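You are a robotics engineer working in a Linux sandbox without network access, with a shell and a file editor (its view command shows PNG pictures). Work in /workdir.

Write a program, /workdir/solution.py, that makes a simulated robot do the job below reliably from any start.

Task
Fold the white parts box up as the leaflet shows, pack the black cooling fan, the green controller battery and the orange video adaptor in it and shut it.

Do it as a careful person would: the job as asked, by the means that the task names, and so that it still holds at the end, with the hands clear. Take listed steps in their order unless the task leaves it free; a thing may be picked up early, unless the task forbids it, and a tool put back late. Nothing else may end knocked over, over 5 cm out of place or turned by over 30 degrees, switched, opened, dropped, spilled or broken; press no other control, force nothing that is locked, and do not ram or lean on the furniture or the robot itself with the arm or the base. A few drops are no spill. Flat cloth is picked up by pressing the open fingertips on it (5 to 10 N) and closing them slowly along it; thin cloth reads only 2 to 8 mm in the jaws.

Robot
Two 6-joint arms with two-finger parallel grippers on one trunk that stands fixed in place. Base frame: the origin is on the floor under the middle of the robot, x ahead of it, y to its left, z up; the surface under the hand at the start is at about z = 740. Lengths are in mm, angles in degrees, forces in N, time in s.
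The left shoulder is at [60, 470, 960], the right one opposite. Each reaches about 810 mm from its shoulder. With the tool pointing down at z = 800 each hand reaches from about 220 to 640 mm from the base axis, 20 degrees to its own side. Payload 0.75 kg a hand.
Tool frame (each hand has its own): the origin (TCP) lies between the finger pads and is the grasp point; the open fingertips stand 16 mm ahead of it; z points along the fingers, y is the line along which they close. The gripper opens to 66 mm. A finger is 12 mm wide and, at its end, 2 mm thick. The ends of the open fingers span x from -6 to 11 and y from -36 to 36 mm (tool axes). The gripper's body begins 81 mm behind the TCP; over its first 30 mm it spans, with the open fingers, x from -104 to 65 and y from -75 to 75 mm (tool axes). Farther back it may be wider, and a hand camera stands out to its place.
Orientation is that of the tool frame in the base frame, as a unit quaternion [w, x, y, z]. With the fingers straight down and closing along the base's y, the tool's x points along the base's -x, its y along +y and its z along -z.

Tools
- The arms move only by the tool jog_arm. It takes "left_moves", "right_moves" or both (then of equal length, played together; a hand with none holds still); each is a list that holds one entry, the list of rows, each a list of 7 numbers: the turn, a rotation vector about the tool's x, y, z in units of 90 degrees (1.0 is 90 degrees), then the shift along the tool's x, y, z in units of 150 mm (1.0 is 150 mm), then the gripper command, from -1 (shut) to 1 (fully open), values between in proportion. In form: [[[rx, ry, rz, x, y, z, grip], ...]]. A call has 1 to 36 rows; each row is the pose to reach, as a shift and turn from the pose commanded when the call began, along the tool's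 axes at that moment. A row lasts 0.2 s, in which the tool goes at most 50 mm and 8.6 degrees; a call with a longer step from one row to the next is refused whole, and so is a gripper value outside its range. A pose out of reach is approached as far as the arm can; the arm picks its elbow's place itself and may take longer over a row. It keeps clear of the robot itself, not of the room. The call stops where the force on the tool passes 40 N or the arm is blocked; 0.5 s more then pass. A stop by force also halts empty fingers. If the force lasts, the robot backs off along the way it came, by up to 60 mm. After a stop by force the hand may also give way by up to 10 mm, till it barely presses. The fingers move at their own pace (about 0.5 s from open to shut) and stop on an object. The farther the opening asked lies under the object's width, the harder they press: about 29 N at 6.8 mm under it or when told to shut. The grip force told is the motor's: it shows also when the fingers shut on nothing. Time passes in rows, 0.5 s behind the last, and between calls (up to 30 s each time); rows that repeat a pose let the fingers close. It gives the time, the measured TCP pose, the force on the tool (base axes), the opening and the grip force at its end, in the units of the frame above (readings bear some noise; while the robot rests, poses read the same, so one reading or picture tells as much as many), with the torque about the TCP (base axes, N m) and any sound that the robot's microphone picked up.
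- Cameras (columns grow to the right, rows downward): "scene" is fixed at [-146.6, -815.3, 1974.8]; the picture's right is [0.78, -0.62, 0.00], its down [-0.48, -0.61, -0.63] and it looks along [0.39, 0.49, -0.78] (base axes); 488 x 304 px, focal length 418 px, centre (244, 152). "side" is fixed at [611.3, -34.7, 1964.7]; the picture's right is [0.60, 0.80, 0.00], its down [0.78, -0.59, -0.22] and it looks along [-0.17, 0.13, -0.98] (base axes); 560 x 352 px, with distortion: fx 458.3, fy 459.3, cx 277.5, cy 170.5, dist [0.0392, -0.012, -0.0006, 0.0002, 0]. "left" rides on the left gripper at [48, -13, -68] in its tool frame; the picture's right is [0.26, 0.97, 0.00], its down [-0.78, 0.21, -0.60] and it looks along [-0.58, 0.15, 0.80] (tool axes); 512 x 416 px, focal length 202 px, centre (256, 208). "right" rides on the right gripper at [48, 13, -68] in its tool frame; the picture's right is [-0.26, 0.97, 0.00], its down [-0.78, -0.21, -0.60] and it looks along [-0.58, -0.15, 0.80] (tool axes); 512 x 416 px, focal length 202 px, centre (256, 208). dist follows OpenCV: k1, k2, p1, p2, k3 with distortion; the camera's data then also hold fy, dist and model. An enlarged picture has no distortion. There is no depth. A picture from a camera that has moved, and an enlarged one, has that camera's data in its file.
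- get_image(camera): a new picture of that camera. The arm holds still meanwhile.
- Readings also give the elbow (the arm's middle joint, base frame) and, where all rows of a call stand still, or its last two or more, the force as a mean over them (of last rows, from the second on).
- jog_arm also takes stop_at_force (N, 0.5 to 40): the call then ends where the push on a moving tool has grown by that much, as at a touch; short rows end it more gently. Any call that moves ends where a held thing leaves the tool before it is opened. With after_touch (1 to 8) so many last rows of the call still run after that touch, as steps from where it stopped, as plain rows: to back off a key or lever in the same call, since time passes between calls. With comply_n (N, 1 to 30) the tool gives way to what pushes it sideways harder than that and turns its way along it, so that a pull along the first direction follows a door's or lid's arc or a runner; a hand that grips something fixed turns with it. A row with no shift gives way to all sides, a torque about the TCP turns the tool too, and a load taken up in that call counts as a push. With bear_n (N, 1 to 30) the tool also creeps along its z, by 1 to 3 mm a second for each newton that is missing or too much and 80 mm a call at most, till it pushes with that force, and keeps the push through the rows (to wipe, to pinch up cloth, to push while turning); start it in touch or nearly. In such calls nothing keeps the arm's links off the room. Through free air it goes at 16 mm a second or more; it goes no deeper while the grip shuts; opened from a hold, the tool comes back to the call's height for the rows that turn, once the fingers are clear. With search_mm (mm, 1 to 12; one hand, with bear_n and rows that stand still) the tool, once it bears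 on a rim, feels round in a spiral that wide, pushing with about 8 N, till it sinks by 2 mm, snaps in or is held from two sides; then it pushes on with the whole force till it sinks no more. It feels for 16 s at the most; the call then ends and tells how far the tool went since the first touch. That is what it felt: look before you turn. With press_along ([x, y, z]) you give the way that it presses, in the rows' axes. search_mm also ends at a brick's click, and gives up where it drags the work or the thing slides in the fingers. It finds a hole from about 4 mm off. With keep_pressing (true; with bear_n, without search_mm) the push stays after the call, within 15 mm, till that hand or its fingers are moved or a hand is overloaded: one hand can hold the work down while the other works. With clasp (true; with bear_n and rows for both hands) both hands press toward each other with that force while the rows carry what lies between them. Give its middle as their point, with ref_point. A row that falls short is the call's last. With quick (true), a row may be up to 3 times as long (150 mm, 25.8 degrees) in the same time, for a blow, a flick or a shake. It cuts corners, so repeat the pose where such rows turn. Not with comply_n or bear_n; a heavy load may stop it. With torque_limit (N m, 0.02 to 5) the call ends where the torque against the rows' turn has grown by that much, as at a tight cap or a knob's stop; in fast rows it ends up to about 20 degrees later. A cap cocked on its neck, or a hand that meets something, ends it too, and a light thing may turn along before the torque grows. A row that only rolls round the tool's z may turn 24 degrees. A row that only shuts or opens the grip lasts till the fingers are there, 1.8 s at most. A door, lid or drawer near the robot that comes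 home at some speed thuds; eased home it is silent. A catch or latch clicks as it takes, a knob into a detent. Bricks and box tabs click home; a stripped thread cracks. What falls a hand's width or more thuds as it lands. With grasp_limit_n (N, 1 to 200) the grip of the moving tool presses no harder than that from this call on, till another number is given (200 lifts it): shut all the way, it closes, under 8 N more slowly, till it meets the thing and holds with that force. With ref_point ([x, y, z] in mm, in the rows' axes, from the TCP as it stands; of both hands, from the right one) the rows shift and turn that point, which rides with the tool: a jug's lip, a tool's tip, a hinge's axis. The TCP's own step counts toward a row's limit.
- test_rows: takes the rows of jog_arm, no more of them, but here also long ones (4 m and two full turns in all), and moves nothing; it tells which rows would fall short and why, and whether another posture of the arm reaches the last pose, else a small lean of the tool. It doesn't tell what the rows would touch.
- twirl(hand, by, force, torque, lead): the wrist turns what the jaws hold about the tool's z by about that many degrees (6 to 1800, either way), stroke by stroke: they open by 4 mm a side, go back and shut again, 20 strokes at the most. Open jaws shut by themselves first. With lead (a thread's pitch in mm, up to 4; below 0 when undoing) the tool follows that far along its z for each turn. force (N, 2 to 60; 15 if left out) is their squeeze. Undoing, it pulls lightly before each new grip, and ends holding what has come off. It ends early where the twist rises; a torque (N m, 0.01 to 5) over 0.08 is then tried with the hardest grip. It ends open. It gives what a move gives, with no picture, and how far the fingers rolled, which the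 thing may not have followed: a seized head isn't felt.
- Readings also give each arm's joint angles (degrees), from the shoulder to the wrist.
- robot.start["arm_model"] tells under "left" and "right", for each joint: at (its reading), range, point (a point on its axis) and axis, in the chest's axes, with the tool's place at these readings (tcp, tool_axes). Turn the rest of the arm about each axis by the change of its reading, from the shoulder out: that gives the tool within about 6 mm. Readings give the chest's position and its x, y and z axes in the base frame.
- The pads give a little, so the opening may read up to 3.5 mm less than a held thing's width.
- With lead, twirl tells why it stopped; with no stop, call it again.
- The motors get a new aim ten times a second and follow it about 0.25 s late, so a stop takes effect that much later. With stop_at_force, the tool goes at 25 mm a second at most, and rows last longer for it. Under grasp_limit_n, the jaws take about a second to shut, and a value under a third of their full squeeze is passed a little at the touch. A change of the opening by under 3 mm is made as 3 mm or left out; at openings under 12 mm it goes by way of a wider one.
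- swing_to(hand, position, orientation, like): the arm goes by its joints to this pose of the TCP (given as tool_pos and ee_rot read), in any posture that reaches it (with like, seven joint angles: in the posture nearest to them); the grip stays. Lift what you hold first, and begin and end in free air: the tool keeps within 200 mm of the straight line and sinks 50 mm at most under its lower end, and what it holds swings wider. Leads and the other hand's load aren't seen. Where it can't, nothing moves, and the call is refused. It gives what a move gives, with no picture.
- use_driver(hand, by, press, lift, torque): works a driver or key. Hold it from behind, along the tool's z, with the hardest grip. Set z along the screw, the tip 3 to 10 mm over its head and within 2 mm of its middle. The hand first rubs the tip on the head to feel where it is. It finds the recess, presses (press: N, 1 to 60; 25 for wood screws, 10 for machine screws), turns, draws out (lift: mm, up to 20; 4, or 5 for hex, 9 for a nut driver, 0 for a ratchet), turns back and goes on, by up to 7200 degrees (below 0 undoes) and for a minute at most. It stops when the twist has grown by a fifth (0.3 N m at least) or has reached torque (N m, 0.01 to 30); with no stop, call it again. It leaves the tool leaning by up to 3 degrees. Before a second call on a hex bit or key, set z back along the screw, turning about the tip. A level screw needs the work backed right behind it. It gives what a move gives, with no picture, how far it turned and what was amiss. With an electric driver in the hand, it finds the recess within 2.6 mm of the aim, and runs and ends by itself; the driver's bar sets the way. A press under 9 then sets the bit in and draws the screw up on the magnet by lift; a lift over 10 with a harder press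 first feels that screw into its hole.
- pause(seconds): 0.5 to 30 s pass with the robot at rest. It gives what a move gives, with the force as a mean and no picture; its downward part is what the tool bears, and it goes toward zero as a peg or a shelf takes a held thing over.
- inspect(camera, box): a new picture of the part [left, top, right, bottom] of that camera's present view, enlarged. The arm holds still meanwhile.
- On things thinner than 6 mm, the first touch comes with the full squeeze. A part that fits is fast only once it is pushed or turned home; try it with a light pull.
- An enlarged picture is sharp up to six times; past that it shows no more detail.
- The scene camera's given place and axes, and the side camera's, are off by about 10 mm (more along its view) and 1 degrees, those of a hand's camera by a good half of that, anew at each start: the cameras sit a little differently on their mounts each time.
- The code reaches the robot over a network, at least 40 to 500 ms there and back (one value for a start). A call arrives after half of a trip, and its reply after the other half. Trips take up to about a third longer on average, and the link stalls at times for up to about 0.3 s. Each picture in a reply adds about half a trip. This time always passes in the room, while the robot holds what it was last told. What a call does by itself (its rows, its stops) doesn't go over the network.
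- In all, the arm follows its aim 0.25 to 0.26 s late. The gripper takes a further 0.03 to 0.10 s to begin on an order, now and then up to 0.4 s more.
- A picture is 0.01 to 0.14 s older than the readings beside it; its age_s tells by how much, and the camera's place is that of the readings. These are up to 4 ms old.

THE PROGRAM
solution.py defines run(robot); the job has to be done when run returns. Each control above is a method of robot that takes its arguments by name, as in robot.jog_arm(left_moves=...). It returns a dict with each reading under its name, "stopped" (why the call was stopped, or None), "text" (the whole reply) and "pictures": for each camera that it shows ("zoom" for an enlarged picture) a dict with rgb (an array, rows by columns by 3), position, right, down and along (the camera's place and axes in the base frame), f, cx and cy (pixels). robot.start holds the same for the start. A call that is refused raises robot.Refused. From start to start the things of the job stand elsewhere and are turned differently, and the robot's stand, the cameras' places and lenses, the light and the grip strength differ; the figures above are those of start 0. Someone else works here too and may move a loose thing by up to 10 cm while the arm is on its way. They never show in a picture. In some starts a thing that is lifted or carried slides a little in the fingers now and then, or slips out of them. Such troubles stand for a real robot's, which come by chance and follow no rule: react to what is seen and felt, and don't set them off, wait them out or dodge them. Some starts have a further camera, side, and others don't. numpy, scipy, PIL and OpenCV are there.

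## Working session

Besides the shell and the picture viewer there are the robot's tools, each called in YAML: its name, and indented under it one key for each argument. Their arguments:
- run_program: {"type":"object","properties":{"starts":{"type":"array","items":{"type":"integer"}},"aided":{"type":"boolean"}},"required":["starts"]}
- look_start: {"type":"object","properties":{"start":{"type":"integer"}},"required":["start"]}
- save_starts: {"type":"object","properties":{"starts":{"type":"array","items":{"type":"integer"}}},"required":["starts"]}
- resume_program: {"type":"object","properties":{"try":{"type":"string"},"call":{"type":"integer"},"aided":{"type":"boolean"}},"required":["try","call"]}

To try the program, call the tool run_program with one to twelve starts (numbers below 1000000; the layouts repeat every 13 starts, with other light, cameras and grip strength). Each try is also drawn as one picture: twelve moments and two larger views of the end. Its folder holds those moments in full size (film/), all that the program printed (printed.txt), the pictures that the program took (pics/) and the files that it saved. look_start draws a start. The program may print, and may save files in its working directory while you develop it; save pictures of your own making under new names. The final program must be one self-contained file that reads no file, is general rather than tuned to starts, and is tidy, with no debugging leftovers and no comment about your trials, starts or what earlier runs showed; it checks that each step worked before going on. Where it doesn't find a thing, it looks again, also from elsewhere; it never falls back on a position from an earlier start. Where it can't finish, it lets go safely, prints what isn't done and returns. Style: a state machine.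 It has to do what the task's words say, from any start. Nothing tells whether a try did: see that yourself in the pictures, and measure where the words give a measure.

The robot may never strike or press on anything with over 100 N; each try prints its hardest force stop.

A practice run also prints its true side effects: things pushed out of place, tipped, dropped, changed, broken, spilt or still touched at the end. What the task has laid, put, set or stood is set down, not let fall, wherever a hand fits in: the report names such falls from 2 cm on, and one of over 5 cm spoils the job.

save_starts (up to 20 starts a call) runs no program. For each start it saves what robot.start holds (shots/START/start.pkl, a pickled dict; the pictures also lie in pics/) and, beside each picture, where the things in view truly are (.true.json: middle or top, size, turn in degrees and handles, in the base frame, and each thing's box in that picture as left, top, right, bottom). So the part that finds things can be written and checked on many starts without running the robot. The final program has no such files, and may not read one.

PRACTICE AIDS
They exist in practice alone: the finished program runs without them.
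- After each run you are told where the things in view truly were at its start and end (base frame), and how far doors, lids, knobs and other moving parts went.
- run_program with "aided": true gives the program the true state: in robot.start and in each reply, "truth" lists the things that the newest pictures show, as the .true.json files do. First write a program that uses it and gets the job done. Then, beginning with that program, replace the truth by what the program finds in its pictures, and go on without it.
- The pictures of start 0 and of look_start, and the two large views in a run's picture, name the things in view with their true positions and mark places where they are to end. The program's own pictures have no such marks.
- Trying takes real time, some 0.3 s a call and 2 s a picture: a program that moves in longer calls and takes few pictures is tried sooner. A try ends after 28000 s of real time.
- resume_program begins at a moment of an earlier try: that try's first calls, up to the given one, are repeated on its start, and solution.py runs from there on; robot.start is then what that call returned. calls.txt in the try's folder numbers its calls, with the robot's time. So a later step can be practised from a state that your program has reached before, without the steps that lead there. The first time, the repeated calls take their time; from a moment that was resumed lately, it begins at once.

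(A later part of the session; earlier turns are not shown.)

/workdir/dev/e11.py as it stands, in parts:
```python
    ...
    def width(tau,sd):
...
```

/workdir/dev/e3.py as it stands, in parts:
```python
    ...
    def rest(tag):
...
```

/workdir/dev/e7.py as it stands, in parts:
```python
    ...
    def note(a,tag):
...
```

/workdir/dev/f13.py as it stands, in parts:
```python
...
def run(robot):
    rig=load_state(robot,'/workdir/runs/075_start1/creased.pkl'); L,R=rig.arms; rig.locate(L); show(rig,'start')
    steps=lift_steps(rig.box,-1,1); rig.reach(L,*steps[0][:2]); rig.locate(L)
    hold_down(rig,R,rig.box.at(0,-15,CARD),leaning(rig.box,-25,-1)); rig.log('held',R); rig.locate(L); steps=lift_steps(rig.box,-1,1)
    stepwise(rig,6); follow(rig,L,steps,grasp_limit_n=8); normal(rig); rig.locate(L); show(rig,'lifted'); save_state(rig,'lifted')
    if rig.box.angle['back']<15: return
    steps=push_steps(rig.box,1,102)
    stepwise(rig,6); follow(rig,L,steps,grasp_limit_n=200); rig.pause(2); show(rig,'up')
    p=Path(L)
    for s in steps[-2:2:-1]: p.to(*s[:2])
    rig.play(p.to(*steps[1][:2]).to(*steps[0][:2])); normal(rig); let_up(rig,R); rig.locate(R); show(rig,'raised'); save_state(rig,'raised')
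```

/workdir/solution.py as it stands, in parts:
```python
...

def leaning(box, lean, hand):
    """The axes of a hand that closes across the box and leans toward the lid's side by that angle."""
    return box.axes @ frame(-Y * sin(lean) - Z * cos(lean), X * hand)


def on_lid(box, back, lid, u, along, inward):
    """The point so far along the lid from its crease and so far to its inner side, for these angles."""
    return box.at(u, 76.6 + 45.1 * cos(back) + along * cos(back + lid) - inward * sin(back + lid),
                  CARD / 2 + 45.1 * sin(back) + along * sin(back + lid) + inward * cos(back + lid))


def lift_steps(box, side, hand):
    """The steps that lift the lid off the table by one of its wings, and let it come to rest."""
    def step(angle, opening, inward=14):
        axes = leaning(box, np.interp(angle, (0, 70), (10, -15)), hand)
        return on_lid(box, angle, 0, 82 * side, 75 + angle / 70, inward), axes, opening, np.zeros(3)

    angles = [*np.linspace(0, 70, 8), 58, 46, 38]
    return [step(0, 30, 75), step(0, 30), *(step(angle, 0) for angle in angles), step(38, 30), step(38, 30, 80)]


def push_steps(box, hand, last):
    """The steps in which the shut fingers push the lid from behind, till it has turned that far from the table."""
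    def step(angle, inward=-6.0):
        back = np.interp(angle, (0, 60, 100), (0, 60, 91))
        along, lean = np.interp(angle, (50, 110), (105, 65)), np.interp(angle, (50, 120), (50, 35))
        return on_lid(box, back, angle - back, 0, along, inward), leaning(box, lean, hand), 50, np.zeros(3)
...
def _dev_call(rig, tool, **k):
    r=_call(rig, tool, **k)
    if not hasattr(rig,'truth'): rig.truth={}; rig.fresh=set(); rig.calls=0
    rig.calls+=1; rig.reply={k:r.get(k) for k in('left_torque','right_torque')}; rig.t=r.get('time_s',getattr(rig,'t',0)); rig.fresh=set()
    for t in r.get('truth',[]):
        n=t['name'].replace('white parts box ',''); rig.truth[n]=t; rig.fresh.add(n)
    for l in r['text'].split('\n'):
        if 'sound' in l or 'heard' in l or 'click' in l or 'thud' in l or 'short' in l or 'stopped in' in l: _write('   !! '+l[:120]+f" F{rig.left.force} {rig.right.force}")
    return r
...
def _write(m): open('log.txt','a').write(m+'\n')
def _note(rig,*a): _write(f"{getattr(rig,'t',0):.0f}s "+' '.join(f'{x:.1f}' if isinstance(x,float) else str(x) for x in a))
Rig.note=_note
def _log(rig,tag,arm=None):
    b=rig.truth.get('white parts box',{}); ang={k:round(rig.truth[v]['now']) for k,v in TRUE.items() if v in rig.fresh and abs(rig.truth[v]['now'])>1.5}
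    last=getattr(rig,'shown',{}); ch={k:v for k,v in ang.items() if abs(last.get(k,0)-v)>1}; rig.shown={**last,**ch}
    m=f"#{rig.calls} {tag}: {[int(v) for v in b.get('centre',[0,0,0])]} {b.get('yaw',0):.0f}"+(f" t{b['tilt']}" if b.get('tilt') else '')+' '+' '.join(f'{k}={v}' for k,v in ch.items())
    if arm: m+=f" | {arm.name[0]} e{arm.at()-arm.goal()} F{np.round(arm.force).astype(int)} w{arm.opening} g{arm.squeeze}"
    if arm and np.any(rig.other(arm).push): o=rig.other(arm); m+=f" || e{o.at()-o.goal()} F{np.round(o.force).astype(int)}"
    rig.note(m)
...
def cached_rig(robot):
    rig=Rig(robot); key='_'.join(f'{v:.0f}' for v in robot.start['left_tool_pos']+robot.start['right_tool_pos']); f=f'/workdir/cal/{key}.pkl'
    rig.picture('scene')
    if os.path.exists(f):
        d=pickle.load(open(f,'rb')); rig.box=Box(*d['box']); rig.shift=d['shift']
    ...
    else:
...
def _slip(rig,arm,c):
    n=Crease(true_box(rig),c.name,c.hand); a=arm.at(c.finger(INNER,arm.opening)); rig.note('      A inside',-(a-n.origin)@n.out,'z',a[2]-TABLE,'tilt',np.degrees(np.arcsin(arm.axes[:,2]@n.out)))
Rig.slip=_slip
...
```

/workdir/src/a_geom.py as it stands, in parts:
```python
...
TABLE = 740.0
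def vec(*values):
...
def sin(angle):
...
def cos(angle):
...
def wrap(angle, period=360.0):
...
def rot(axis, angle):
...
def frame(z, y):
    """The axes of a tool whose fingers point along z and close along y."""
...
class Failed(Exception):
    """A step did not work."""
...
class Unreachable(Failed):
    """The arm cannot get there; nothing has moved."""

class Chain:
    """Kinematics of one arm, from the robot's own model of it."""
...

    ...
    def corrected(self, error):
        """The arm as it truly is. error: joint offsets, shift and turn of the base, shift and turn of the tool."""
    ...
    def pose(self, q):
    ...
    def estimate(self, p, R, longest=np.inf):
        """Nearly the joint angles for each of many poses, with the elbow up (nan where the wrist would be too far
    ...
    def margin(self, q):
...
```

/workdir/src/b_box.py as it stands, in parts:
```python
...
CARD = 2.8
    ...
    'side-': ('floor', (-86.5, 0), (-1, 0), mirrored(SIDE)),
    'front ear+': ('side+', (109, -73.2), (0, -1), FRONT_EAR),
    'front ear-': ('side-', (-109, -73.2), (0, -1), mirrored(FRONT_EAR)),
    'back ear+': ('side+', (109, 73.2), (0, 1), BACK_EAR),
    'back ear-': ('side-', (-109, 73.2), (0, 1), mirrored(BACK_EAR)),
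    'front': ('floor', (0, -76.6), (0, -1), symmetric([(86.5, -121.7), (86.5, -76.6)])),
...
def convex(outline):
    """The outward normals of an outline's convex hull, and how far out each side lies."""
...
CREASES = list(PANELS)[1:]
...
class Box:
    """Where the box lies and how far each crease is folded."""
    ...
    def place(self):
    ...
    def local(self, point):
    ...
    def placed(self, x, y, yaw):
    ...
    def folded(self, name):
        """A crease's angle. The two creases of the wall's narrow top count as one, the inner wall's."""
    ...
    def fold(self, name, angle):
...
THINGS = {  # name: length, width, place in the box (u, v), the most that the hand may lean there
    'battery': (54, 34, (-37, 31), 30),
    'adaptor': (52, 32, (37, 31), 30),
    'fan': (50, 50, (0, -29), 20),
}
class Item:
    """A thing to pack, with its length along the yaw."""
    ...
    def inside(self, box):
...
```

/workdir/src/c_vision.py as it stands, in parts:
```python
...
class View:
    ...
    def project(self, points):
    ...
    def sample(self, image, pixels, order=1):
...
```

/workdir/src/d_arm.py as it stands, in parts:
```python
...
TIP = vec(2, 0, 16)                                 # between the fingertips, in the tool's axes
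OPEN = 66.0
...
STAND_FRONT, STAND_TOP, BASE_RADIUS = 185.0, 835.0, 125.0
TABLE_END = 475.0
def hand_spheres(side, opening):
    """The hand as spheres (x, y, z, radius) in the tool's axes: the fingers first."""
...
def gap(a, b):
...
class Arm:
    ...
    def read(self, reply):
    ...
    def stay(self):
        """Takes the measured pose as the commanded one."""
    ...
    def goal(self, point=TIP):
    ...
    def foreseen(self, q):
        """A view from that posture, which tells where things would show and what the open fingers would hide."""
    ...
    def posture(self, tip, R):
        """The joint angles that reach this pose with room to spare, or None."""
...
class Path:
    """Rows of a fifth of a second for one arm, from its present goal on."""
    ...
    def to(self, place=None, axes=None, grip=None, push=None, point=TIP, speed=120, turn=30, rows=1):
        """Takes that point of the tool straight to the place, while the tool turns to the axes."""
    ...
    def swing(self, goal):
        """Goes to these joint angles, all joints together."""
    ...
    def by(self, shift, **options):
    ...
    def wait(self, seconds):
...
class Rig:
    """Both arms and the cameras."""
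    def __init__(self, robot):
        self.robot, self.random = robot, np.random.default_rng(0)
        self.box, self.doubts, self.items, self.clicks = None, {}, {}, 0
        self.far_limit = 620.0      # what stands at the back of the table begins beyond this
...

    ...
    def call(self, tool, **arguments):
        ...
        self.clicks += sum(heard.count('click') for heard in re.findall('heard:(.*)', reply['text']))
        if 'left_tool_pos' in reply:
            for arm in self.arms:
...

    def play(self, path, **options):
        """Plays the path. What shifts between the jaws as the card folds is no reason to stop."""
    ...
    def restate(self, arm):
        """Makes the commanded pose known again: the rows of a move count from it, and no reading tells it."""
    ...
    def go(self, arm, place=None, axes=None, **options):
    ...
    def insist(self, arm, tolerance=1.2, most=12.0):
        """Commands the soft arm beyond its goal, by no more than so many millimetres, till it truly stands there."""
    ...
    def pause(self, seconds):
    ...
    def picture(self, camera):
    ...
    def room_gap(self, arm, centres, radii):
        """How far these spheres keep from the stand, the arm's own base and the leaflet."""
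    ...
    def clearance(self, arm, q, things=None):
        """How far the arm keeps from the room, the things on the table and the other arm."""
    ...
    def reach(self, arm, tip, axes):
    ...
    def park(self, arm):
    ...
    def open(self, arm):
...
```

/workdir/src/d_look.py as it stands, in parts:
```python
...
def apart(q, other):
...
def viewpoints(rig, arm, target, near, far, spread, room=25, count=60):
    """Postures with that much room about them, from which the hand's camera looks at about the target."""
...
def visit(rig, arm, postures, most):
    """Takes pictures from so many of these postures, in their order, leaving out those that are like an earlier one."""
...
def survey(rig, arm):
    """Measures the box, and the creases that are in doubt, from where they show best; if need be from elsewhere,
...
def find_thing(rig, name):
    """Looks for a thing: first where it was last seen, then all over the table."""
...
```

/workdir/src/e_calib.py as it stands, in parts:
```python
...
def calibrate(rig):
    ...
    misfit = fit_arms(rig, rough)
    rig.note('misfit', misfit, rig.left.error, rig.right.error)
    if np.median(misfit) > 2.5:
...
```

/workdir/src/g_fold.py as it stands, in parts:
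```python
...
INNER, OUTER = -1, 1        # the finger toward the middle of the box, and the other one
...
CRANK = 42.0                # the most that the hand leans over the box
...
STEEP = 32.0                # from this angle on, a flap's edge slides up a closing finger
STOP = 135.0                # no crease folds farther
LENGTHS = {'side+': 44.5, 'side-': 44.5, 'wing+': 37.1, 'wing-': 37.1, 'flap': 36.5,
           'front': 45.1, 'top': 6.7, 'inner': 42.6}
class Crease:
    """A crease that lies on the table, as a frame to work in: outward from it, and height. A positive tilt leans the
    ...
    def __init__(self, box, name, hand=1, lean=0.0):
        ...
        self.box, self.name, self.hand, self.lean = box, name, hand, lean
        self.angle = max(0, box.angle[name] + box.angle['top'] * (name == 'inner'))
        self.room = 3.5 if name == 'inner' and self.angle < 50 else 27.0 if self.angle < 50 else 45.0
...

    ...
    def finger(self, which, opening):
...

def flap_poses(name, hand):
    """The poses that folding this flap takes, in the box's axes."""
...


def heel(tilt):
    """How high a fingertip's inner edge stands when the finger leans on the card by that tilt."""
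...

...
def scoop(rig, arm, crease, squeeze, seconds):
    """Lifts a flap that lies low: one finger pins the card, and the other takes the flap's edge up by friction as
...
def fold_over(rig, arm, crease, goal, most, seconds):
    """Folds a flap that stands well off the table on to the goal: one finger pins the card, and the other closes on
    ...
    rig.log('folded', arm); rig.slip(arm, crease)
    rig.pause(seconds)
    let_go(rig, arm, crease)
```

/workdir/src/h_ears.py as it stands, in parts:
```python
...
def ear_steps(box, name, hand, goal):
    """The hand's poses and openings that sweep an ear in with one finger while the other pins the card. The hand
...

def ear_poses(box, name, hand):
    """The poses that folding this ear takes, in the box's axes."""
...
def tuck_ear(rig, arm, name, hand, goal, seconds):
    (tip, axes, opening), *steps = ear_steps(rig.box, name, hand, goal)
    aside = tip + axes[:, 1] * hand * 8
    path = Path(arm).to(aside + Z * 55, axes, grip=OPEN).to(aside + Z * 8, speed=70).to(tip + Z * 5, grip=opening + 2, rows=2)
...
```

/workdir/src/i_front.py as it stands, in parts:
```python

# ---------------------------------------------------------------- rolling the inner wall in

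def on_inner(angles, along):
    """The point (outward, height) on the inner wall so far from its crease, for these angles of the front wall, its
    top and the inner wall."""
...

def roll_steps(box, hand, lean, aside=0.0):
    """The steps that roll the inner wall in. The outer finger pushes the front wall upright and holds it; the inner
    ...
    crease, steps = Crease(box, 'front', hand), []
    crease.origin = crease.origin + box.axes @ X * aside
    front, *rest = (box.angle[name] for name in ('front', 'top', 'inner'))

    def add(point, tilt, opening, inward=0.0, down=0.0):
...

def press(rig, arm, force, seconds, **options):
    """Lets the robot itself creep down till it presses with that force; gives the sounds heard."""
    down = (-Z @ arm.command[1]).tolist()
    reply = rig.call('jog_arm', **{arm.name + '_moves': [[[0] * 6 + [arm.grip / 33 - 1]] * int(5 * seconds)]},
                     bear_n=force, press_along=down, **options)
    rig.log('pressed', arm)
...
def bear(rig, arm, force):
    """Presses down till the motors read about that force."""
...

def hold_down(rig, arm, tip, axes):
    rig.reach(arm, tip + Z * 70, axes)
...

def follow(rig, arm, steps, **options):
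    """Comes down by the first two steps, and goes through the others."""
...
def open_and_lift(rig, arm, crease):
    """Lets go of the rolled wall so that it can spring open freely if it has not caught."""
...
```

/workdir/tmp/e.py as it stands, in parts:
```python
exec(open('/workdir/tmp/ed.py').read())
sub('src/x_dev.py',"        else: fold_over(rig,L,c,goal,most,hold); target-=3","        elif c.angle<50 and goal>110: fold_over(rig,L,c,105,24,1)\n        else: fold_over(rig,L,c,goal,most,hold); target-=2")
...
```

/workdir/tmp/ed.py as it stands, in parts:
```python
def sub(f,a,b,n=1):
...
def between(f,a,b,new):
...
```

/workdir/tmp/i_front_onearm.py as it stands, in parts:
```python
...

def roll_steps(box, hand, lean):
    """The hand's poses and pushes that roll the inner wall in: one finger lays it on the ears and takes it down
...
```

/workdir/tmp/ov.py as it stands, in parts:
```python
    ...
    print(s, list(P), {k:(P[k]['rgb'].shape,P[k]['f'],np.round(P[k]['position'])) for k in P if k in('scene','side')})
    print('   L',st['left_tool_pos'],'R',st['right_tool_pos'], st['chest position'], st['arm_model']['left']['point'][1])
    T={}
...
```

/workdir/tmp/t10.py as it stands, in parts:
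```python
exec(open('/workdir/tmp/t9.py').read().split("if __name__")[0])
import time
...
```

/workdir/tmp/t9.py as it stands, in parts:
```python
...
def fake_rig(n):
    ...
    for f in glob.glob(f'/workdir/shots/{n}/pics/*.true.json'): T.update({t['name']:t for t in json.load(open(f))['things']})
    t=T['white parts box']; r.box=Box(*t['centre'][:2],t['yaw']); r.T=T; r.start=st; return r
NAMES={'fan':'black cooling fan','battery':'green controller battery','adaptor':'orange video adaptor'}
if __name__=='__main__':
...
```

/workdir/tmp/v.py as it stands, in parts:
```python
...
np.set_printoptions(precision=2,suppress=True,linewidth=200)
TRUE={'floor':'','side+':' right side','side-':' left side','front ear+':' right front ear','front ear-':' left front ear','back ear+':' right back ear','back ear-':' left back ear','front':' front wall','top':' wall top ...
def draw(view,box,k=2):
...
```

```bash
cd /workdir; cat > src/f_stage.py <<'E'


# ---------------------------------------------------------------- bringing the box within reach

STRETCH = 555.0     # farther out than this, an arm is too straight to follow well
CELL = vec(15, 15, 5)
LATTICE = np.stack(np.meshgrid(np.arange(240, 616, 15.0), np.arange(-105, 421, 15.0), np.arange(0, 360, 5.0),
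                               indexing='ij'), -1)

# One way to do a part of a job: the arm, how it goes about it, and its poses in the box's axes. Where both arms work,
# side is the way, in those axes, that has to point to this arm's side. A job lists the ways for each of its parts.
Way = collections.namedtuple('Way', 'arm how poses side', defaults=[None])


def in_box_axes(steps):
    return [(tip - Z * TABLE, axes) for tip, axes, *_ in steps]


def feasible(rig, way, places):
    """For each place (x, y, yaw) of the box: whether the arm can go through the poses."""
    arm, turns = way.arm, Rotation.from_euler('z', places[:, 2:], degrees=True).as_matrix()
    middles, spheres = np.c_[places[:, :2], np.full(len(places), TABLE)], hand_spheres(arm.side, 40)[10:]
    live, last = np.arange(len(places)), None
    if way.side is not None:
        live = live[(turns @ way.side)[:, 1] * arm.side > 0.7]
    for tip, axes in way.poses:
        if not len(live):
            break
        tips, R = middles[live] + turns[live] @ tip, turns[live] @ axes
        tools = tips - R @ TIP
        q = arm.true.estimate(tools, R, STRETCH)
        good = (arm.true.margin(q) > 5) & (q[:, 4] > 14) & (np.abs(q[:, 5]) < 162)
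        good &= (tips[:, 1] < TABLE_END - 30) & (tips[:, 0] < rig.far_limit + 5)
        good &= rig.room_gap(arm, tools[:, None] + spheres[:, :3] @ R.transpose(0, 2, 1), spheres[:, 3]) > 6
        if last is not None:
            good &= np.abs(q - last).max(1) < 100
        live, last = live[good], q[good]
    return np.isin(np.arange(len(places)), live)


def suits(rig, job, among):
    """Those of these places on the lattice at which the job can be done."""
    for part in job:
        done = np.zeros_like(among)
        for way in part:
            left = among & ~done
            if left.any():
                done[left] = feasible(rig, way, LATTICE[left])
        among = done
    return among


def footprint(box, job=()):
    """The outline, in its own axes, of the box and of the room that the fingers need for the job."""
    tips = [tip[:2] + 36 * rot(Z, angle)[:2, 0] for part in job for tip, _ in part[0].poses if tip[2] < 40
            for angle in range(0, 360, 90)]
    return cv2.convexHull(np.float32([*box.placed(0, 0, 0).spheres()[:, :2], *tips]))[:, 0]


def distance_to(item, outline, places):
    """For each place of the box: how far the thing's middle lies outside that outline."""
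    (x, y), yaw = np.moveaxis(item.middle[:2] - places[..., :2], -1, 0), places[..., 2]
    normals, extents = convex(outline)
    return (np.stack([x * cos(yaw) + y * sin(yaw), y * cos(yaw) - x * sin(yaw)], -1) @ normals.T - extents).max(-1)


def on_free_table(rig):
    """The places on the lattice at which the box lies clear of the stand and of what stands round the work place."""
    def extent(places):
        (u, v), yaw = footprint(rig.box).T, places[..., 2:]
        x, y = places[..., :1] + u * cos(yaw) - v * sin(yaw), places[..., 1:2] + u * sin(yaw) + v * cos(yaw)
        return np.stack([-x.min(-1), x.max(-1), -y.min(-1), places[..., 1]], -1)

    limits = np.maximum((-STAND_FRONT - 10, rig.far_limit - 5, 190, TABLE_END - 80), extent(rig.box.place) + 2)
    return (extent(LATTICE) <= limits).all(-1)


def cell(places):
    index = np.round((places - LATTICE[0, 0, 0]) / CELL).astype(int)
    index[..., 2] %= LATTICE.shape[2]
    return tuple(np.moveaxis(np.clip(index, 0, np.array(LATTICE.shape[:3]) - 1), -1, 0))


def shrunk(mask):
    return np.all([np.roll(mask, step, axis) for axis in range(3) for step in (-1, 1)], 0) & mask


def spread_costs(costs, passable, turning):
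    """For each place on the lattice: the least sum of the way to another place and the cost there."""
    costs, before = np.where(passable, costs, np.inf), None
    while not np.array_equal(costs, before):
        before = costs
        for axis, step in itertools.product(range(2 + turning), (-1, 1)):
            costs = np.where(passable, np.minimum(costs, np.roll(costs, step, axis) + (15, 15, 10)[axis]), np.inf)
    return costs


def clear_of_box(box, arm, tip, axes):
    """Whether the gripper's body keeps clear of the box."""
    body = hand_spheres(arm.side, 40)[10:]
    return gap(np.c_[tip + (body[:, :3] - TIP) @ axes.T, body[:, 3]], box.spheres()) > 0


def holds(rig):
    """The ways to slide the box: pinching a wall that stands (how is None), or else pushing at an edge (how is the
    way of the push)."""
    box, found = rig.box.placed(0, 0, 0), []
    frames = box.frames()
    for (name, u), v, hand in itertools.product((('side+', 111), ('side-', -111)), (0, -35, 35), (1, -1)):
        if 65 < box.angle[name] < 115:
            found.append((None, frames[name][0] @ (u, v, CARD / 2) + frames[name][1], frame(-Z, X * hand)))
    edges = (('side+', (131, 44), X), ('side-', (-131, 44), -X), ('flap', (0, 301), Y), ('inner', (0, -171), -Y))
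    for (name, point, out), lean, hand in itertools.product(edges * (not found), (0, -20, 20, 40), (1, -1)):
        rim = frames[name][0] @ (*point, CARD) + frames[name][1] - Z * TABLE
        if lean <= 0 or rim[2] < 8:
            tip = rim * (1, 1, 0) + out * (5 + rim[2] * np.tan(np.radians(max(lean + 15, 0)))) + Z * 5 * sin(abs(lean))
            found.append((-out, tip + Z * TABLE, frame(out * sin(lean) - Z * cos(lean), np.cross(Z, out) * hand)))
    return [Way(arm, how, in_box_axes([(tip, axes), (tip + Z * 50, axes)]))
            for how, tip, axes in found for arm in rig.arms if clear_of_box(box, arm, tip, axes)]


def slide_box(rig, hold, place):
    arm, (tip, axes), start, end = hold.arm, hold.poses[0], rig.box, rig.box.placed(*place)
    rig.park(rig.other(arm))
    if hold.how is None:
        rig.reach(arm, start.at(*tip) + Z * 50, start.axes @ axes)
        rig.play(Path(arm).to(grip=30).to(start.at(*tip), speed=80).to(grip=0, rows=2).wait(0.4).by(Z * 2), grasp_limit_n=200)
        path = Path(arm).to(end.at(*tip) + Z * 2, end.axes @ axes, speed=70, turn=15).wait(0.2)
        path.to(end.at(*tip), grip=30, rows=3).wait(0.4)
    else:
        behind = start.at(*tip - 10 * hold.how)
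        rig.reach(arm, behind + Z * 50, start.axes @ axes)
        path = Path(arm).to(grip=54).to(behind + Z * 5, speed=80).to(behind, speed=25).to(push=-5 * Z)
        path.to(end.at(*tip), speed=50).wait(0.2).to(end.at(*tip - 8 * hold.how), push=np.zeros(3), rows=2)
    rig.box = end
    rig.play(path.by(Z * 50))
    survey(rig, arm)


def best_slide(rig, grasps, costs):
    """The straight slide that lowers the cost most, as the hold and the box's new place; or None.
    grasps: each hold with the places on the lattice at which it works."""
    here, slides = rig.box.place, []
    better = costs < costs[cell(here)] - 25
    for hold, works in grasps:
        moves, left = LATTICE[better & works] - here, costs[better & works]
        moves[:, 2] = wrap(moves[:, 2])
        good = np.ones(len(moves), bool)
        if hold.how is not None:
            way = rig.box.axes @ hold.how
            straight = way * np.maximum(moves @ way, 0)[:, None]
            good, moves = (np.abs(moves - straight) <= (9, 9, 2.5)).all(1), straight
        for share in np.linspace(0.05, 1, 20):
            good &= works[cell(here + moves * share)] | (np.abs(moves * share) < CELL).all(1)
        score = left[good] + 0.5 * np.abs(moves[good] * (1, 1, 2)).sum(1)
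        slides += [(score[i], hold, moves[good][i]) for i in np.argsort(score)[:5]]
    for _, hold, move in sorted(slides, key=lambda slide: slide[0]):
        if feasible(rig, hold, here + move * np.linspace(0, 1, 13)[:, None]).all():
            return hold, here + move
    return None


def plan_slide(rig, job, later):
    """What to do next to get the box to where the job can be done with room to spare, and the later ones too if
    that may be: the things to clear away first, and the slide (None if nothing is better than staying)."""
    here, free, ways = rig.box.place, on_free_table(rig), holds(rig)
    near = np.all(np.abs(wrap(LATTICE - here, vec(1e4, 1e4, 360))) <= CELL * (1, 1, 0.5), -1)
    fits = still = suits(rig, job, free)
    goals = np.where(fits, 900 - 650 * shrunk(fits) - 250 * shrunk(shrunk(fits)), np.inf)
    for other in later:
        still = suits(rig, other, still)
        goals += 120 * ~still + 120 * ~shrunk(still)
    grasps = [(hold, suits(rig, [[hold]], free | near)) for hold in ways]
    passable = np.any([works for _, works in grasps] + [fits, near], 0)
    loose, sliding, working = loose_items(rig), footprint(rig.box), footprint(rig.box, job)
    passing = {item: near | (distance_to(item, sliding, LATTICE) > min(50, distance_to(item, sliding, here))) for item in loose}
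    staying = {item: distance_to(item, working, LATTICE) > 42 for item in loose}
    best = np.inf, None, None, None
    for count in range(len(loose) + 1):
        for cleared in itertools.combinations(loose, count):
            if goals.min() + 450 * count < best[0]:
                through, at = (np.all([free | near] + [masks[item] for item in loose if item not in cleared], 0)
                               for masks in (passing, staying))
                costs = spread_costs(np.where(at, goals, np.inf), passable & through, ways[0].how is None)
                best = min(best, (costs[cell(here)] + 450 * count, cleared, costs, through), key=lambda plan: plan[0])
    _, cleared, costs, through = best
    if costs is None:
        raise Failed('there is no place for the box where it can be worked on')
    return cleared, best_slide(rig, [(hold, works & through) for hold, works in grasps
                                     if feasible(rig, hold, here[None])[0]], costs)


def loose_items(rig):
    return [item for item in rig.items.values() if not item.inside(rig.box)]


def ways_here(rig, job, slack=0.0):
    """The ways to do the job's parts, if the box lies right for it even when it shifts by that much; else None."""
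    places = rig.box.place + slack * np.array([(0, 0, 0), (1, 0, 0.15), (-1, 0, -0.15), (0, 1, -0.15), (0, -1, 0.15)])
    ways = [next((way for way in part if feasible(rig, way, places).all()), None) for part in job]
    room = all(distance_to(item, footprint(rig.box, job), places).min() > 30 for item in loose_items(rig))
    return ways if room and all(ways) else None


def stage(rig, job, later=()):
    """Slides the box, if need be, to where the job can be done. Gives the way to do each of its parts."""
    for attempt in range(12):
        ways = ways_here(rig, job, 9) or (attempt == 0 and ways_here(rig, job, 3))
        if ways:
            return ways
        cleared, slide = plan_slide(rig, job, later)
        if cleared:
            clear_away(rig, min(cleared, key=lambda item: item.middle[1]).name)
        elif slide:
            slide_box(rig, *slide)
        else:
            break
    ways = ways_here(rig, job, 3) or ways_here(rig, job)
    if not ways:
        raise Failed('the box cannot be brought to where it can be worked on')
    return ways


def hover(rig, arm, tip, axes):
    """Takes the hand to that pose over its work, and checks from there where the box lies."""
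    rig.reach(arm, tip, axes)
    view, before = rig.view(arm), rig.box
    box, count, share = fit_box(view, before, {}, 0, 0)
    if count > 50 and share > 0.5:
        rig.box = before.placed(*box.place)
    else:
        survey(rig, arm)
        if np.abs(rig.box.place - before.place).max() > 6:
            raise Failed('the box has been moved')
        rig.reach(arm, tip, axes)
E
python3 - <<'E'
exec(open('/workdir/tmp/ed.py').read())
f='src/g_fold.py'
sub(f,"STOP = 135.0                # no crease folds farther\n","")
sub(f,"max(0, box.angle[name] + box.angle['top'] * (name == 'inner'))","max(0, box.folded(name))")
between(f,'def flap_poses','def heel','''def flap_job(rig, name):
    def poses(hand):
        crease = Crease(Box(0, 0, 0), name, hand)
        steps = ((18, 95, 0, OPEN), (18, 0, -5, OPEN), (18, 0, CRANK / 2, OPEN), (18, 0, CRANK, 55), (27, 0, CRANK, 15))
        return in_box_axes(crease.pose(INNER, crease.at(-inside, height), *rest) for inside, height, *rest in steps)

    return [[Way(arm, hand, poses(hand)) for arm in rig.arms for hand in (1, -1)]]


''')
open('/workdir/'+f,'a').write('''

def fold_flap(rig, name, goal, lean, later):
    """One stroke toward folding a flap so far that it rests where it should; tells whether it went to the goal."""
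    (arm, hand, *_), = stage(rig, flap_job(rig, name), later)
    rig.park(rig.other(arm))
    crease = Crease(rig.box, name, hand)
    hover(rig, arm, crease.at(10, 95), crease.axes(0))
    crease = Crease(rig.box, name, hand)
    rig.log(f'--- {name} {arm.name} {hand} at {crease.angle:.0f}')
    whole = crease.angle >= (50 if goal > 110 else STEEP)
    highest = 0.66 * goal + 6 if whole else 76 if crease.angle >= STEEP else 56
    rig.doubts = {name: (max(0, crease.angle - 20), highest), **({'inner': (70, 110)} if name == 'front' else {})}
    if crease.angle < STEEP:
        scoop(rig, arm, crease, *((11, 1) if crease.angle < 9 else (8, 4)))
    else:
        fold_over(rig, arm, crease, *((goal, lean, 2) if whole else (105, 24, 1)))
    rig.box.fold(name, highest - 18)
    survey(rig, arm)
    return whole
''')
f='src/h_ears.py'
between(f,'def ear_poses','    aside = tip','''def ear_job(rig, name):
    def poses(hand):
        steps = ear_steps(rig.box.placed(0, 0, 0), name, hand, 146)
        return in_box_axes((tip + Z * lift, axes) for (tip, axes, _), lift in
                           ((steps[0], 80), (steps[0], 0), (steps[len(steps) // 2], 0), (steps[-1], 0), (steps[-1], 60)))

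    return [[Way(arm, hand, poses(hand)) for arm in rig.arms for hand in (1, -1)]]


def tuck_ear(rig, name, goal, later):
    """Folds an ear in so far that it rests where it should."""
    (arm, hand, *_), = stage(rig, ear_job(rig, name), later)
    rig.park(rig.other(arm))
    tip, axes, _ = ear_steps(rig.box, name, hand, goal)[0]
    hover(rig, arm, tip + Z * 80, axes)
    rig.log(f'--- {name} {arm.name} {hand} at {rig.box.angle[name]:.0f}')
    (tip, axes, opening), *steps = ear_steps(rig.box, name, hand, goal)
    rig.doubts = {name: (max(-10, rig.box.angle[name] - 10), 100)}
''')
sub(f,"rig.pause(seconds)\n    rig.log('held', arm)","rig.pause(2)")
open('/workdir/'+f,'a').write('''    rig.box.fold(name, 0.66 * (goal - 20))
    survey(rig, arm)
''')
f='src/i_front.py'
sub(f,"def roll_steps(box, hand, lean, aside=0.0):","def roll_steps(box, hand, lean):")
sub(f,"    crease.origin = crease.origin + box.axes @ X * aside\n","")
sub(f,'''    """Lets the robot itself creep down till it presses with that force; gives the sounds heard."""''','''    """Lets the robot itself creep down till it presses with that force."""''')
sub(f,"def press(rig, arm, force, seconds, **options):","def press(rig, arm, force, seconds):")
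sub(f,'''    reply = rig.call('jog_arm', **{arm.name + '_moves': [[[0] * 6 + [arm.grip / 33 - 1]] * int(5 * seconds)]},
                     bear_n=force, press_along=down, **options)''','''    rows = [[0] * 6 + [arm.grip / 33 - 1]] * int(5 * seconds)
    rig.call('jog_arm', **{arm.name + '_moves': [rows]}, bear_n=force, press_along=down)''')
between(f,'def hold_down','def follow','''def leaning(box, lean, hand):
    """The axes of a hand that closes across the box and leans toward the lid's side by that angle."""
    return box.axes @ frame(-Y * sin(lean) - Z * cos(lean), X * hand)


def pinning_ways(arm, v, leans, side):
    """The ways to hold the card down there with the shut fingers."""
    return [Way(arm, None, [(vec(0, v, CARD + 4 * sin(abs(lean)) + lift), leaning(Box(0, 0, 0), lean, hand)) for lift in (0, 70)], side)
            for lean in leans for hand in (1, -1)]


def hold_down(rig, way, force):
    arm, (tip, axes) = way.arm, way.poses[0]
    tip = rig.box.at(*tip)
    rig.reach(arm, tip + Z * 70, rig.box.axes @ axes)
    rig.play(Path(arm).to(tip + Z * 6, grip=0, speed=80).to(tip, speed=25))
    bear(rig, arm, force)
    rig.log('held', arm)


def let_up(rig, arm):
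    arm.trim = np.zeros(6)
    rig.play(Path(arm).to(push=np.zeros(3)).by(Z * 70))


''')
open('/workdir/'+f,'a').write('''

def roll_job(rig):
    """The arm on the front wall's side rolls it, and the other one holds the lid down."""
    worker, box = rig.right if cos(rig.box.yaw) > 0 else rig.left, rig.box.placed(0, 0, 0)
    rolling = [Way(worker, (hand, lean), in_box_axes([steps[i] for i in (0, 1, 5, 10, 14, -1)]), -Y)
               for lean in (0, -15, 15, -30, 30) for hand in (-1, 1) for steps in [roll_steps(box, hand, lean)]]
    return [rolling, pinning_ways(rig.other(worker), 170, (0, 20, 35), Y)]


def roll_wall(rig):
    """Rolls the inner wall in over the ears and presses it till its tabs click into the floor."""
    (arm, how, *_), holding = stage(rig, roll_job(rig))
    rig.log(f'--- roll {arm.name} {how}')
    rig.park(arm)
    hold_down(rig, holding, 17)
    hover(rig, arm, *roll_steps(rig.box, *how)[0][:2])
    crease, rig.clicks = Crease(rig.box, 'front', *how), 0
    rig.doubts = {'front': (40, 92), 'inner': (70, 182), 'side+': (74, 92), 'side-': (74, 92)}
    follow(rig, arm, roll_steps(rig.box, *how), grasp_limit_n=200)
    rig.play(Path(arm).to(grip=0).wait(0.6))
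    rig.log('pinched', arm)
    rig.play(Path(arm).to(None, crease.axes(-5), rows=3).wait(0.2), grasp_limit_n=12)
    with contextlib.suppress(Stopped):
        rig.play(Path(arm).to(push=-12 * Z).wait(0.4).to(None, crease.axes(6), rows=8).wait(1), grasp_limit_n=200)
    rig.log('rocked', arm)
    open_and_lift(rig, arm, crease)
    for name in ('side+', 'side-', 'front', 'front ear+', 'front ear-'):
        rig.box.fold(name, 88)
    rig.box.fold('inner', 178)
    survey(rig, arm)
    for u, force in ((0, 19), (45, 22), (-45, 22), (0, 26)):
        if rig.clicks < 2 and rig.box.folded('inner') > 150:
            ridge = rig.box.at(u, -73.2, 51)
            rig.reach(arm, ridge + Z * 35, crease.axes(0))
            rig.play(Path(arm).to(ridge + Z * 12, grip=0).wait(0.4).to(ridge, speed=25))
            for step in (12, force):
                press(rig, arm, step, 2)
            let_up(rig, arm)
    let_up(rig, holding.arm)
    rig.park(holding.arm)
    rig.doubts = {'inner': (rig.box.folded('inner') - 20, 182)}
    survey(rig, arm)
''')
E
cat > src/j_lid.py <<'E'


# ---------------------------------------------------------------- the lid

def on_lid(box, back, lid, u, along, inward):
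    """The point so far along the lid from its crease and so far to its inner side, for these angles."""
    return box.at(u, 76.6 + 45.1 * cos(back) + along * cos(back + lid) - inward * sin(back + lid),
                  CARD / 2 + 45.1 * sin(back) + along * sin(back + lid) + inward * cos(back + lid))


def lid_turn(box):
    """How far the lid has turned from the table."""
    return box.angle['back'] + box.angle['lid']


def lift_steps(box, side, hand):
    """The steps that lift the lid off the table by one of its wings, and let it come to rest."""
    def step(angle, opening, inward=14):
        axes = leaning(box, np.interp(angle, (0, 70), (10, -15)), hand)
        return on_lid(box, angle, 0, 82 * side, 75 + angle / 70, inward), axes, opening, np.zeros(3)

    first = max(0, box.angle['back'])
    angles = [*np.linspace(first, 70, 8), 58, 46, 38]
    return [step(first, 30, 75), step(first, 30), *(step(angle, 0) for angle in angles), step(38, 30), step(38, 30, 80)]


def pushing(box, hand, turn):
    """The pose in which the fingers stand behind the lid when it has turned that far from the table."""
    back = np.interp(turn, (0, 60, 100), (0, 60, 91))
    along, inward = np.interp(turn, (50, 110), (105, 65)), np.interp(turn, (90, 170), (-6, -2))
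    return on_lid(box, back, turn - back, 0, along, inward), leaning(box, np.interp(turn, (50, 120), (50, 35)), hand)


def push_steps(box, hand, last):
    """The steps that take the hand behind the lid and push it till it has turned that far from the table."""
    first = min(lid_turn(box), last)
    tip, axes = pushing(box, hand, first)
    edge = box.local(on_lid(box, box.angle['back'], box.angle['lid'], 0, 143, 0))
    behind = box.at(0, max(edge[1], box.local(tip)[1]) + 22, tip[2] - TABLE - 12)
    poses = [(behind + Z * 90, axes), (behind, axes)]
    poses += [pushing(box, hand, turn) for turn in np.linspace(first, last, int((last - first) / 8) + 2)]
    return [(*pose, 50, np.zeros(3)) for pose in poses]


def pushing_ways(rig, first, last):
    box = Box(0, 0, 0)
    box.fold('back', first)
    return [Way(rig.left, hand, in_box_axes([*steps[:2], *steps[:1:-4][::-1]]), Y)
            for hand in (-1, 1) for steps in [push_steps(box, hand, last)]]


def raise_job(rig):
    """The left hand lifts the lid and pushes it up while the right one holds the floor down."""
    lifting = [Way(rig.left, how, in_box_axes(lift_steps(Box(0, 0, 0), *how)[::3]), Y)
               for how in itertools.product((-1, 1), (1, -1))]
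    pinning = [way for way in pinning_ways(rig.right, -15, (-25, -15), -Y) if way.poses[0][1][0, 1] < 0]
    return [lifting, pushing_ways(rig, 16, 102), pinning]


def raise_back(rig, later):
    """Folds the back wall up, with the lid on it."""
    arm, (lifting, pushes, pinning) = rig.left, stage(rig, raise_job(rig), later)
    rig.log(f'--- raise {lifting.how} {pushes.how}')
    rig.park(rig.right)
    hover(rig, arm, *lift_steps(rig.box, *lifting.how)[0][:2])
    hold_down(rig, pinning, 17)
    if rig.box.angle['back'] < 12:
        rig.doubts = {'back': (0, 40)}
        follow(rig, arm, lift_steps(rig.box, *lifting.how), grasp_limit_n=8)
        rig.log('lifted', arm)
        rig.box.fold('back', 17)
        survey(rig, arm)
    if rig.box.angle['back'] >= 12:
        steps, rig.doubts = push_steps(rig.box, pushes.how, 102), {'back': (10, 64), 'lid': (-4, 20)}
        follow(rig, arm, steps, grasp_limit_n=200)
        rig.log('up', arm)
        path = Path(arm).wait(1)
        for tip, axes, *_ in [*steps[-2:2:-1], *steps[1::-1]]:
            path.to(tip, axes)
        rig.play(path)
        rig.box.fold('back', 40)
    let_up(rig, rig.right)
    rig.park(rig.right)
    survey(rig, arm)


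def tucking(box):
    """The right hand's poses for shutting: as a stop at the front wall, ahead of the flap, pushing it in, and holding
    it in."""
    low, high = leaning(box, -45, 1), leaning(box, -13, 1)
    return [(box.at(0, -82, 30), low), (box.at(0, -105, 58), high), (box.at(0, -71, 58), high), (box.at(0, -71, 48), high)]


def shut_job(rig):
    """The left hand pushes the lid over while the right one tucks the flap in."""
    return [pushing_ways(rig, 38, 180)[:1], [Way(rig.right, None, in_box_axes(tucking(Box(0, 0, 0))), -Y)]]


def shut_lid(rig):
    """Pushes the lid over, bends the flap in behind the front wall, and presses the lid down."""
    (left, right), ((_, hand, *_), _) = rig.arms, stage(rig, shut_job(rig))
    rig.log('--- shut')
    rig.park(left)
    stop, axes = tucking(rig.box)[0]
    hover(rig, right, stop + rig.box.axes @ (0, -35, 50), axes)
    box, back = rig.box, rig.box.axes @ -Y
    (stop, _), ahead, (bent, _), (held, _) = tucking(box)
    rig.play(Path(right).to(stop + back * 15, grip=50).to(stop, speed=40))
    rig.doubts = {'back': (40, 94), 'lid': (0, 98)}
    follow(rig, left, push_steps(box, hand, 159), grasp_limit_n=200)
    rig.log('over', left)
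    rig.play(Path(right).by(back * 23 + Z * 5, speed=60).to(*ahead))
    for short in (14, 6, 0):
        rig.go(right, bent + back * short, speed=20)
        rig.insist(right)
        rig.log('flap', right)
    rig.go(left, *pushing(box, hand, 164), rows=3)
    rig.play(Path(right).to(held, speed=20).to(push=-8 * Z))
    rig.log('pinned', right)
    rig.play(Path(left).to(*pushing(box, hand, 168), rows=3).wait(0.4).to(*pushing(box, hand, 173), rows=3).wait(0.4))
    rig.log('entered', left)
    right.trim = np.zeros(6)
    rig.play(Path(right).to(push=np.zeros(3)).by(back * 6 + Z * 3).by(back * 40).by(Z * 40))
    for turn in range(176, 190, 2):
        rig.play(Path(left).to(*pushing(box, hand, turn), rows=2).wait(0.2))
        rig.log(f'down {turn} {left.at()[2] - TABLE:.1f}', left)
        if left.at()[2] < TABLE + 50.5:
            break
    rig.play(Path(left).wait(2).by(Z * 80, speed=50))
    box.angle.update({'back': 90, 'lid': 90, 'flap': 90, 'wing+': 90, 'wing-': 90})
    rig.park(right)
    survey(rig, left)
E
cat > src/k_pack.py <<'E'


# ---------------------------------------------------------------- moving the things

# A hold on a thing: the arm, the yaw that the hand takes it to have, how far the hand leans back along that yaw, and
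# which way round the hand is.
Grip = collections.namedtuple('Grip', 'arm yaw lean hand')


def holding(middle, grip):
    """The pose of a hand that holds a thing across its width."""
    along = rot(Z, grip.yaw) @ X
    axes = frame(along * sin(grip.lean) - Z * cos(grip.lean), np.cross(Z, along) * grip.hand)
    return middle + Z * (3 + 4 * sin(grip.lean)) + along * (4 - 10 * (grip.lean > 30)) * sin(grip.lean), axes


def obstacles(rig, item):
    """The other things, and what stands up of the box, as spheres."""
    box = rig.box.spheres()
    return np.vstack([box[box[:, 2] > TABLE + 8]] + [other.spheres() for other in rig.items.values() if other.name != item.name])


def gripping(rig, item, middle, grip, opening):
    """The posture in which the hand holds the thing there, if it has room to come and go; else None."""
    arm, (tip, axes) = grip.arm, holding(middle, grip)
    if np.linalg.norm(tip - 216 * axes[:, 2] - arm.true.points[1]) > STRETCH + 12:
        return None
    postures, things = [arm.posture(tip + Z * lift, axes) for lift in (0, 35, 75)], obstacles(rig, item)
    for q in postures:
        if q is None or arm.true.margin(q) < 4 or q[4] < 12:
            return None
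        hand = arm.spheres(q, opening)[:-16]
        if gap(hand, things) < -2 or rig.room_gap(arm, hand[10:, :3], hand[10:, 3]) < 6:
            return None
    return postures[0]


def grips(rig, item, arms, skews=(0,)):
    """The holds that can be had on the thing where it lies, with their postures, the plainest first."""
    for skew, lean, arm, turn, hand in itertools.product(skews, range(0, 41, 10), arms, range(0, 360, item.symmetry), (1, -1)):
        grip = Grip(arm, item.yaw + turn + skew, lean, hand)
        q = gripping(rig, item, item.middle, grip, OPEN if skew else item.width + 18)
        if q is not None:
            yield grip, q


def approach(rig, name, choose):
    """Brings a hand over the thing and looks at it from there, till it lies where the hand expects it.
    choose: gives the grip for the thing, and where to take it; or None."""
    for _ in range(5):
        item = rig.items[name]
        choice = choose(item)
        if choice is None:
            return None
        arm, (tip, axes) = choice[0].arm, holding(item.middle, choice[0])
        rig.park(rig.other(arm))
        rig.open(arm)
        rig.reach(arm, tip + Z * 75, axes)
        if name not in note_items(rig, rig.view(arm)):
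            find_thing(rig, name)
            rig.park(rig.other(arm))
            rig.reach(arm, tip + Z * 75, axes)
        now = rig.items[name]
        turned = wrap(now.yaw - item.yaw, item.symmetry)
        if np.linalg.norm(now.middle - item.middle) < 8 and abs(turned) < 8:
            return choice[0]._replace(yaw=choice[0].yaw + turned), *choice[1:]
    raise Failed(f'the {name} does not stay where it is')


def carrying_height(rig, item, arm, poses):
    """The least height at which the hand takes the thing from one pose to the other, clear of all else."""
    things = obstacles(rig, item)
    for lift in (26, 58, 110, 180):
        start, end = (arm.posture(tip + Z * lift, axes) for tip, axes in poses)
        if start is not None and end is not None:
            load = np.c_[(item.spheres()[:, :3] - poses[0][0]) @ poses[0][1] + TIP, item.spheres()[:, 3]]
            for q in np.linspace(start, end, 25):
                (p, R), hand = arm.true.pose(q), arm.spheres(q, item.width)[:-16]
                carried = np.c_[p + load[:, :3] @ R.T, load[:, 3]]
                if gap(np.r_[hand, carried], things) < 1 or carried[:, 2].min() < TABLE + 25 or rig.clearance(arm, q) < 0:
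                    break
            else:
                return lift
    raise Unreachable(f'there is no clear way for the {item.name}')


def carry(rig, name, grip, middle, yaw):
    """Takes the thing up, and sets it down there with the hand at that yaw."""
    item, arm = rig.items[name], grip.arm
    (tip, axes), (goal, goal_axes) = poses = holding(item.middle, grip), holding(middle, grip._replace(yaw=yaw))
    lift, skew = carrying_height(rig, item, arm, poses), abs(wrap(grip.yaw - item.yaw, item.symmetry))
    opening = OPEN if skew > 5 else item.width + 18
    rig.log(f'--- carry {name} {arm.name} lean {grip.lean} skew {skew:.0f} lift {lift} to {middle[:2]}')
    rig.play(Path(arm).to(tip + Z * 30, axes, grip=opening).to(tip, speed=50).wait(0.2))
    rig.play(Path(arm).to(grip=0).wait(0.6).by(Z * 12, speed=50), grasp_limit_n=20)
    rig.log('taken', arm)
    held = -6 < arm.opening - item.width < 3 + skew / 2
    if held:
        rig.play(Path(arm).to(tip + Z * lift).swing(arm.posture(goal + Z * lift, goal_axes)))
        rig.log('carried', arm)
        if arm.opening > item.width - 10:
            rig.play(Path(arm).to(goal + Z * 6, speed=70).to(goal - Z, speed=25).wait(0.2))
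            rig.log('down', arm)
            rig.items[name] = Item(name, *middle[:2], yaw + item.yaw - grip.yaw, middle[2] - TABLE)
    else:
        rig.go(arm, tip, speed=50)
    path = Path(arm).to(grip=max(arm.opening, item.width) + 10).wait(0.6)
    rig.play(path.by(Z * np.clip(TABLE + 80 - arm.goal()[2], 0, 80), speed=90).to(grip=OPEN).wait(0.4), grasp_limit_n=200)
    if name not in note_items(rig, rig.view(arm)):
        find_thing(rig, name)


def free_spots(rig, item, arm):
    """Spots on the table, clear of the box and of all that shows there, the best for laying a thing aside first."""
    wanted = vec(330, -250 if arm is rig.right else -110, TABLE)
    spots = np.array([wanted + (x, y, 0) for x in range(-45, 151, 15) for y in range(-75, 166, 15)])
    disc = np.array([(x, y, 0) for x in range(-42, 43, 3) for y in range(-42, 43, 3) if np.hypot(x, y) < 43])
    postures = viewpoints(rig, arm, wanted + (40, 30, 0), 280, 380, 20)
    postures.sort(key=lambda q: apart(q, arm.q) / 1000 - np.mean(arm.foreseen(q).sample(arm.open_view.usable, arm.foreseen(q).project(spots), 0)))
    for view in visit(rig, arm, postures, 1):
        busy = np.float32((np.linalg.norm(view.slope, axis=2) > 0.5) | (view.usable == 0))
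        costs = 4000 * (1 - view.sample(1 - busy, view.project(spots[:, None] + disc), 0).mean(1))
        costs += np.linalg.norm(spots - wanted, axis=1)
        others = [other.middle for other in rig.items.values() if other.name != item.name]
        return [spot for spot in spots[np.argsort(costs)] if all(np.linalg.norm(spot - other) > 88 for other in others)
                and distance_to(Item(item.name, *spot[:2], 0), footprint(rig.box), rig.box.place) > 55]
    return []


def clear_away(rig, name):
    """Lays a thing aside, where the right hand reaches it well and it is not in the box's way."""
    spots = {}

    def choose(item):
        for arm in (rig.right, rig.left):
            for grip, q in grips(rig, item, [arm], (0, 15, -15, 30, -30)):
                if arm not in spots:
                    rig.park(rig.other(arm))
                    spots[arm] = free_spots(rig, item, arm)
                for spot, turn in itertools.product(spots[arm][:60], (0, 30, -30, 60, -60, 90, -90)):
                    there = gripping(rig, item, spot, grip._replace(yaw=grip.yaw + turn), item.width + 10)
                    if there is not None and np.abs(there - q).max() < 130:
                        return grip, spot, grip.yaw + turn
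        return None

    choice = approach(rig, name, choose)
    if choice is None:
        raise Failed(f'no hand can lay the {name} aside')
    carry(rig, name, *choice)


def pack_job(rig):
    """The right hand sets each thing into its place."""
    def way(slot, grip):
        tip, axes = holding(vec(*slot, CARD), grip)
        return Way(rig.right, None, [(tip + Z * lift, axes) for lift in (0, 75)], -Y)

    return [[way(slot, Grip(rig.right, 90, lean, hand)) for lean in range(0, most + 1, 10) for hand in (1, -1)]
            for *_, slot, most in THINGS.values()]


def in_its_place(item, box):
    return np.linalg.norm(box.local(item.middle)[:2] - item.slot) < 12 and abs(wrap(item.yaw - box.yaw - 90, item.symmetry)) < 20


def pack(rig, name):
    """Sets a thing into its place in the box, or lays it where it can be taken for that."""
    def choose(item):
        middle, yaw, choices = rig.box.at(*item.slot, CARD), rig.box.yaw + 90, []
        for grip, q in grips(rig, item, [rig.right]):
            there = gripping(rig, item, middle, grip._replace(yaw=yaw), item.width + 10)
            if there is not None and grip.lean <= item.most_lean:
                choices.append((grip.lean + np.abs(there - q).max() / 10, grip))
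        return (min(choices, key=lambda choice: choice[0])[1], middle, yaw) if choices else None

    choice = approach(rig, name, choose)
    if choice is None:
        clear_away(rig, name)
    else:
        carry(rig, name, *choice)
E
cat > src/m_main.py <<'E'


# ---------------------------------------------------------------- the job

# Card springs back, so each crease is folded well past where it has to rest.
# name: the least angle at rest, the angle that it is folded to, the most that the hand leans for that
FOLDS = {
    'side+': (77, 146, CRANK), 'side-': (77, 146, CRANK),
    'front ear+': (66, 134, None), 'front ear-': (66, 134, None),
    'back ear+': (80, 147, None), 'back ear-': (80, 147, None),
    'inner': (76, 146, CRANK), 'front': (45, 93, 34),
    'wing+': (84, 148, CRANK), 'wing-': (84, 148, CRANK), 'flap': (50, 105, 24),
}
EARS = ('back ear+', 'front ear+', 'front ear-', 'back ear-')
MOST_MISHAPS = 14


class Job:
    """The state machine. Each state checks its part of the job, takes one step if that is not done, and gives the
    state that comes next."""

    def __init__(self, robot):
        self.rig, self.state, self.mishaps = Rig(robot), self.calibrate, 0
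        self.tries, self.whole_folds, self.unsettled = collections.Counter(), collections.Counter(), False

    def count(self, what, most):
        self.tries[what] += 1
        if self.tries[what] > most:
            raise Hopeless(f'{what} did not work in {most} tries')

    def crease(self, *names):
        """Takes one step at one of these creases; tells whether they all rest as they should."""
        rig = self.rig
        names = [name for name in names if rig.box.folded(name) < FOLDS[name][0] - 2 * self.whole_folds[name]]
        if not names:
            return True
        jobs = {name: (ear_job if name in EARS else flap_job)(rig, name) for name in names}
        name = max(names, key=lambda name: (10 < rig.box.folded(name), ways_here(rig, jobs[name], 3) is not None))
        (_, goal, lean), later = FOLDS[name], [jobs[other] for other in names if other != name]
        self.count(f'folding the {name}', 14)
        if name in EARS:
            tuck_ear(rig, name, goal + min(2, self.whole_folds[name]), later)
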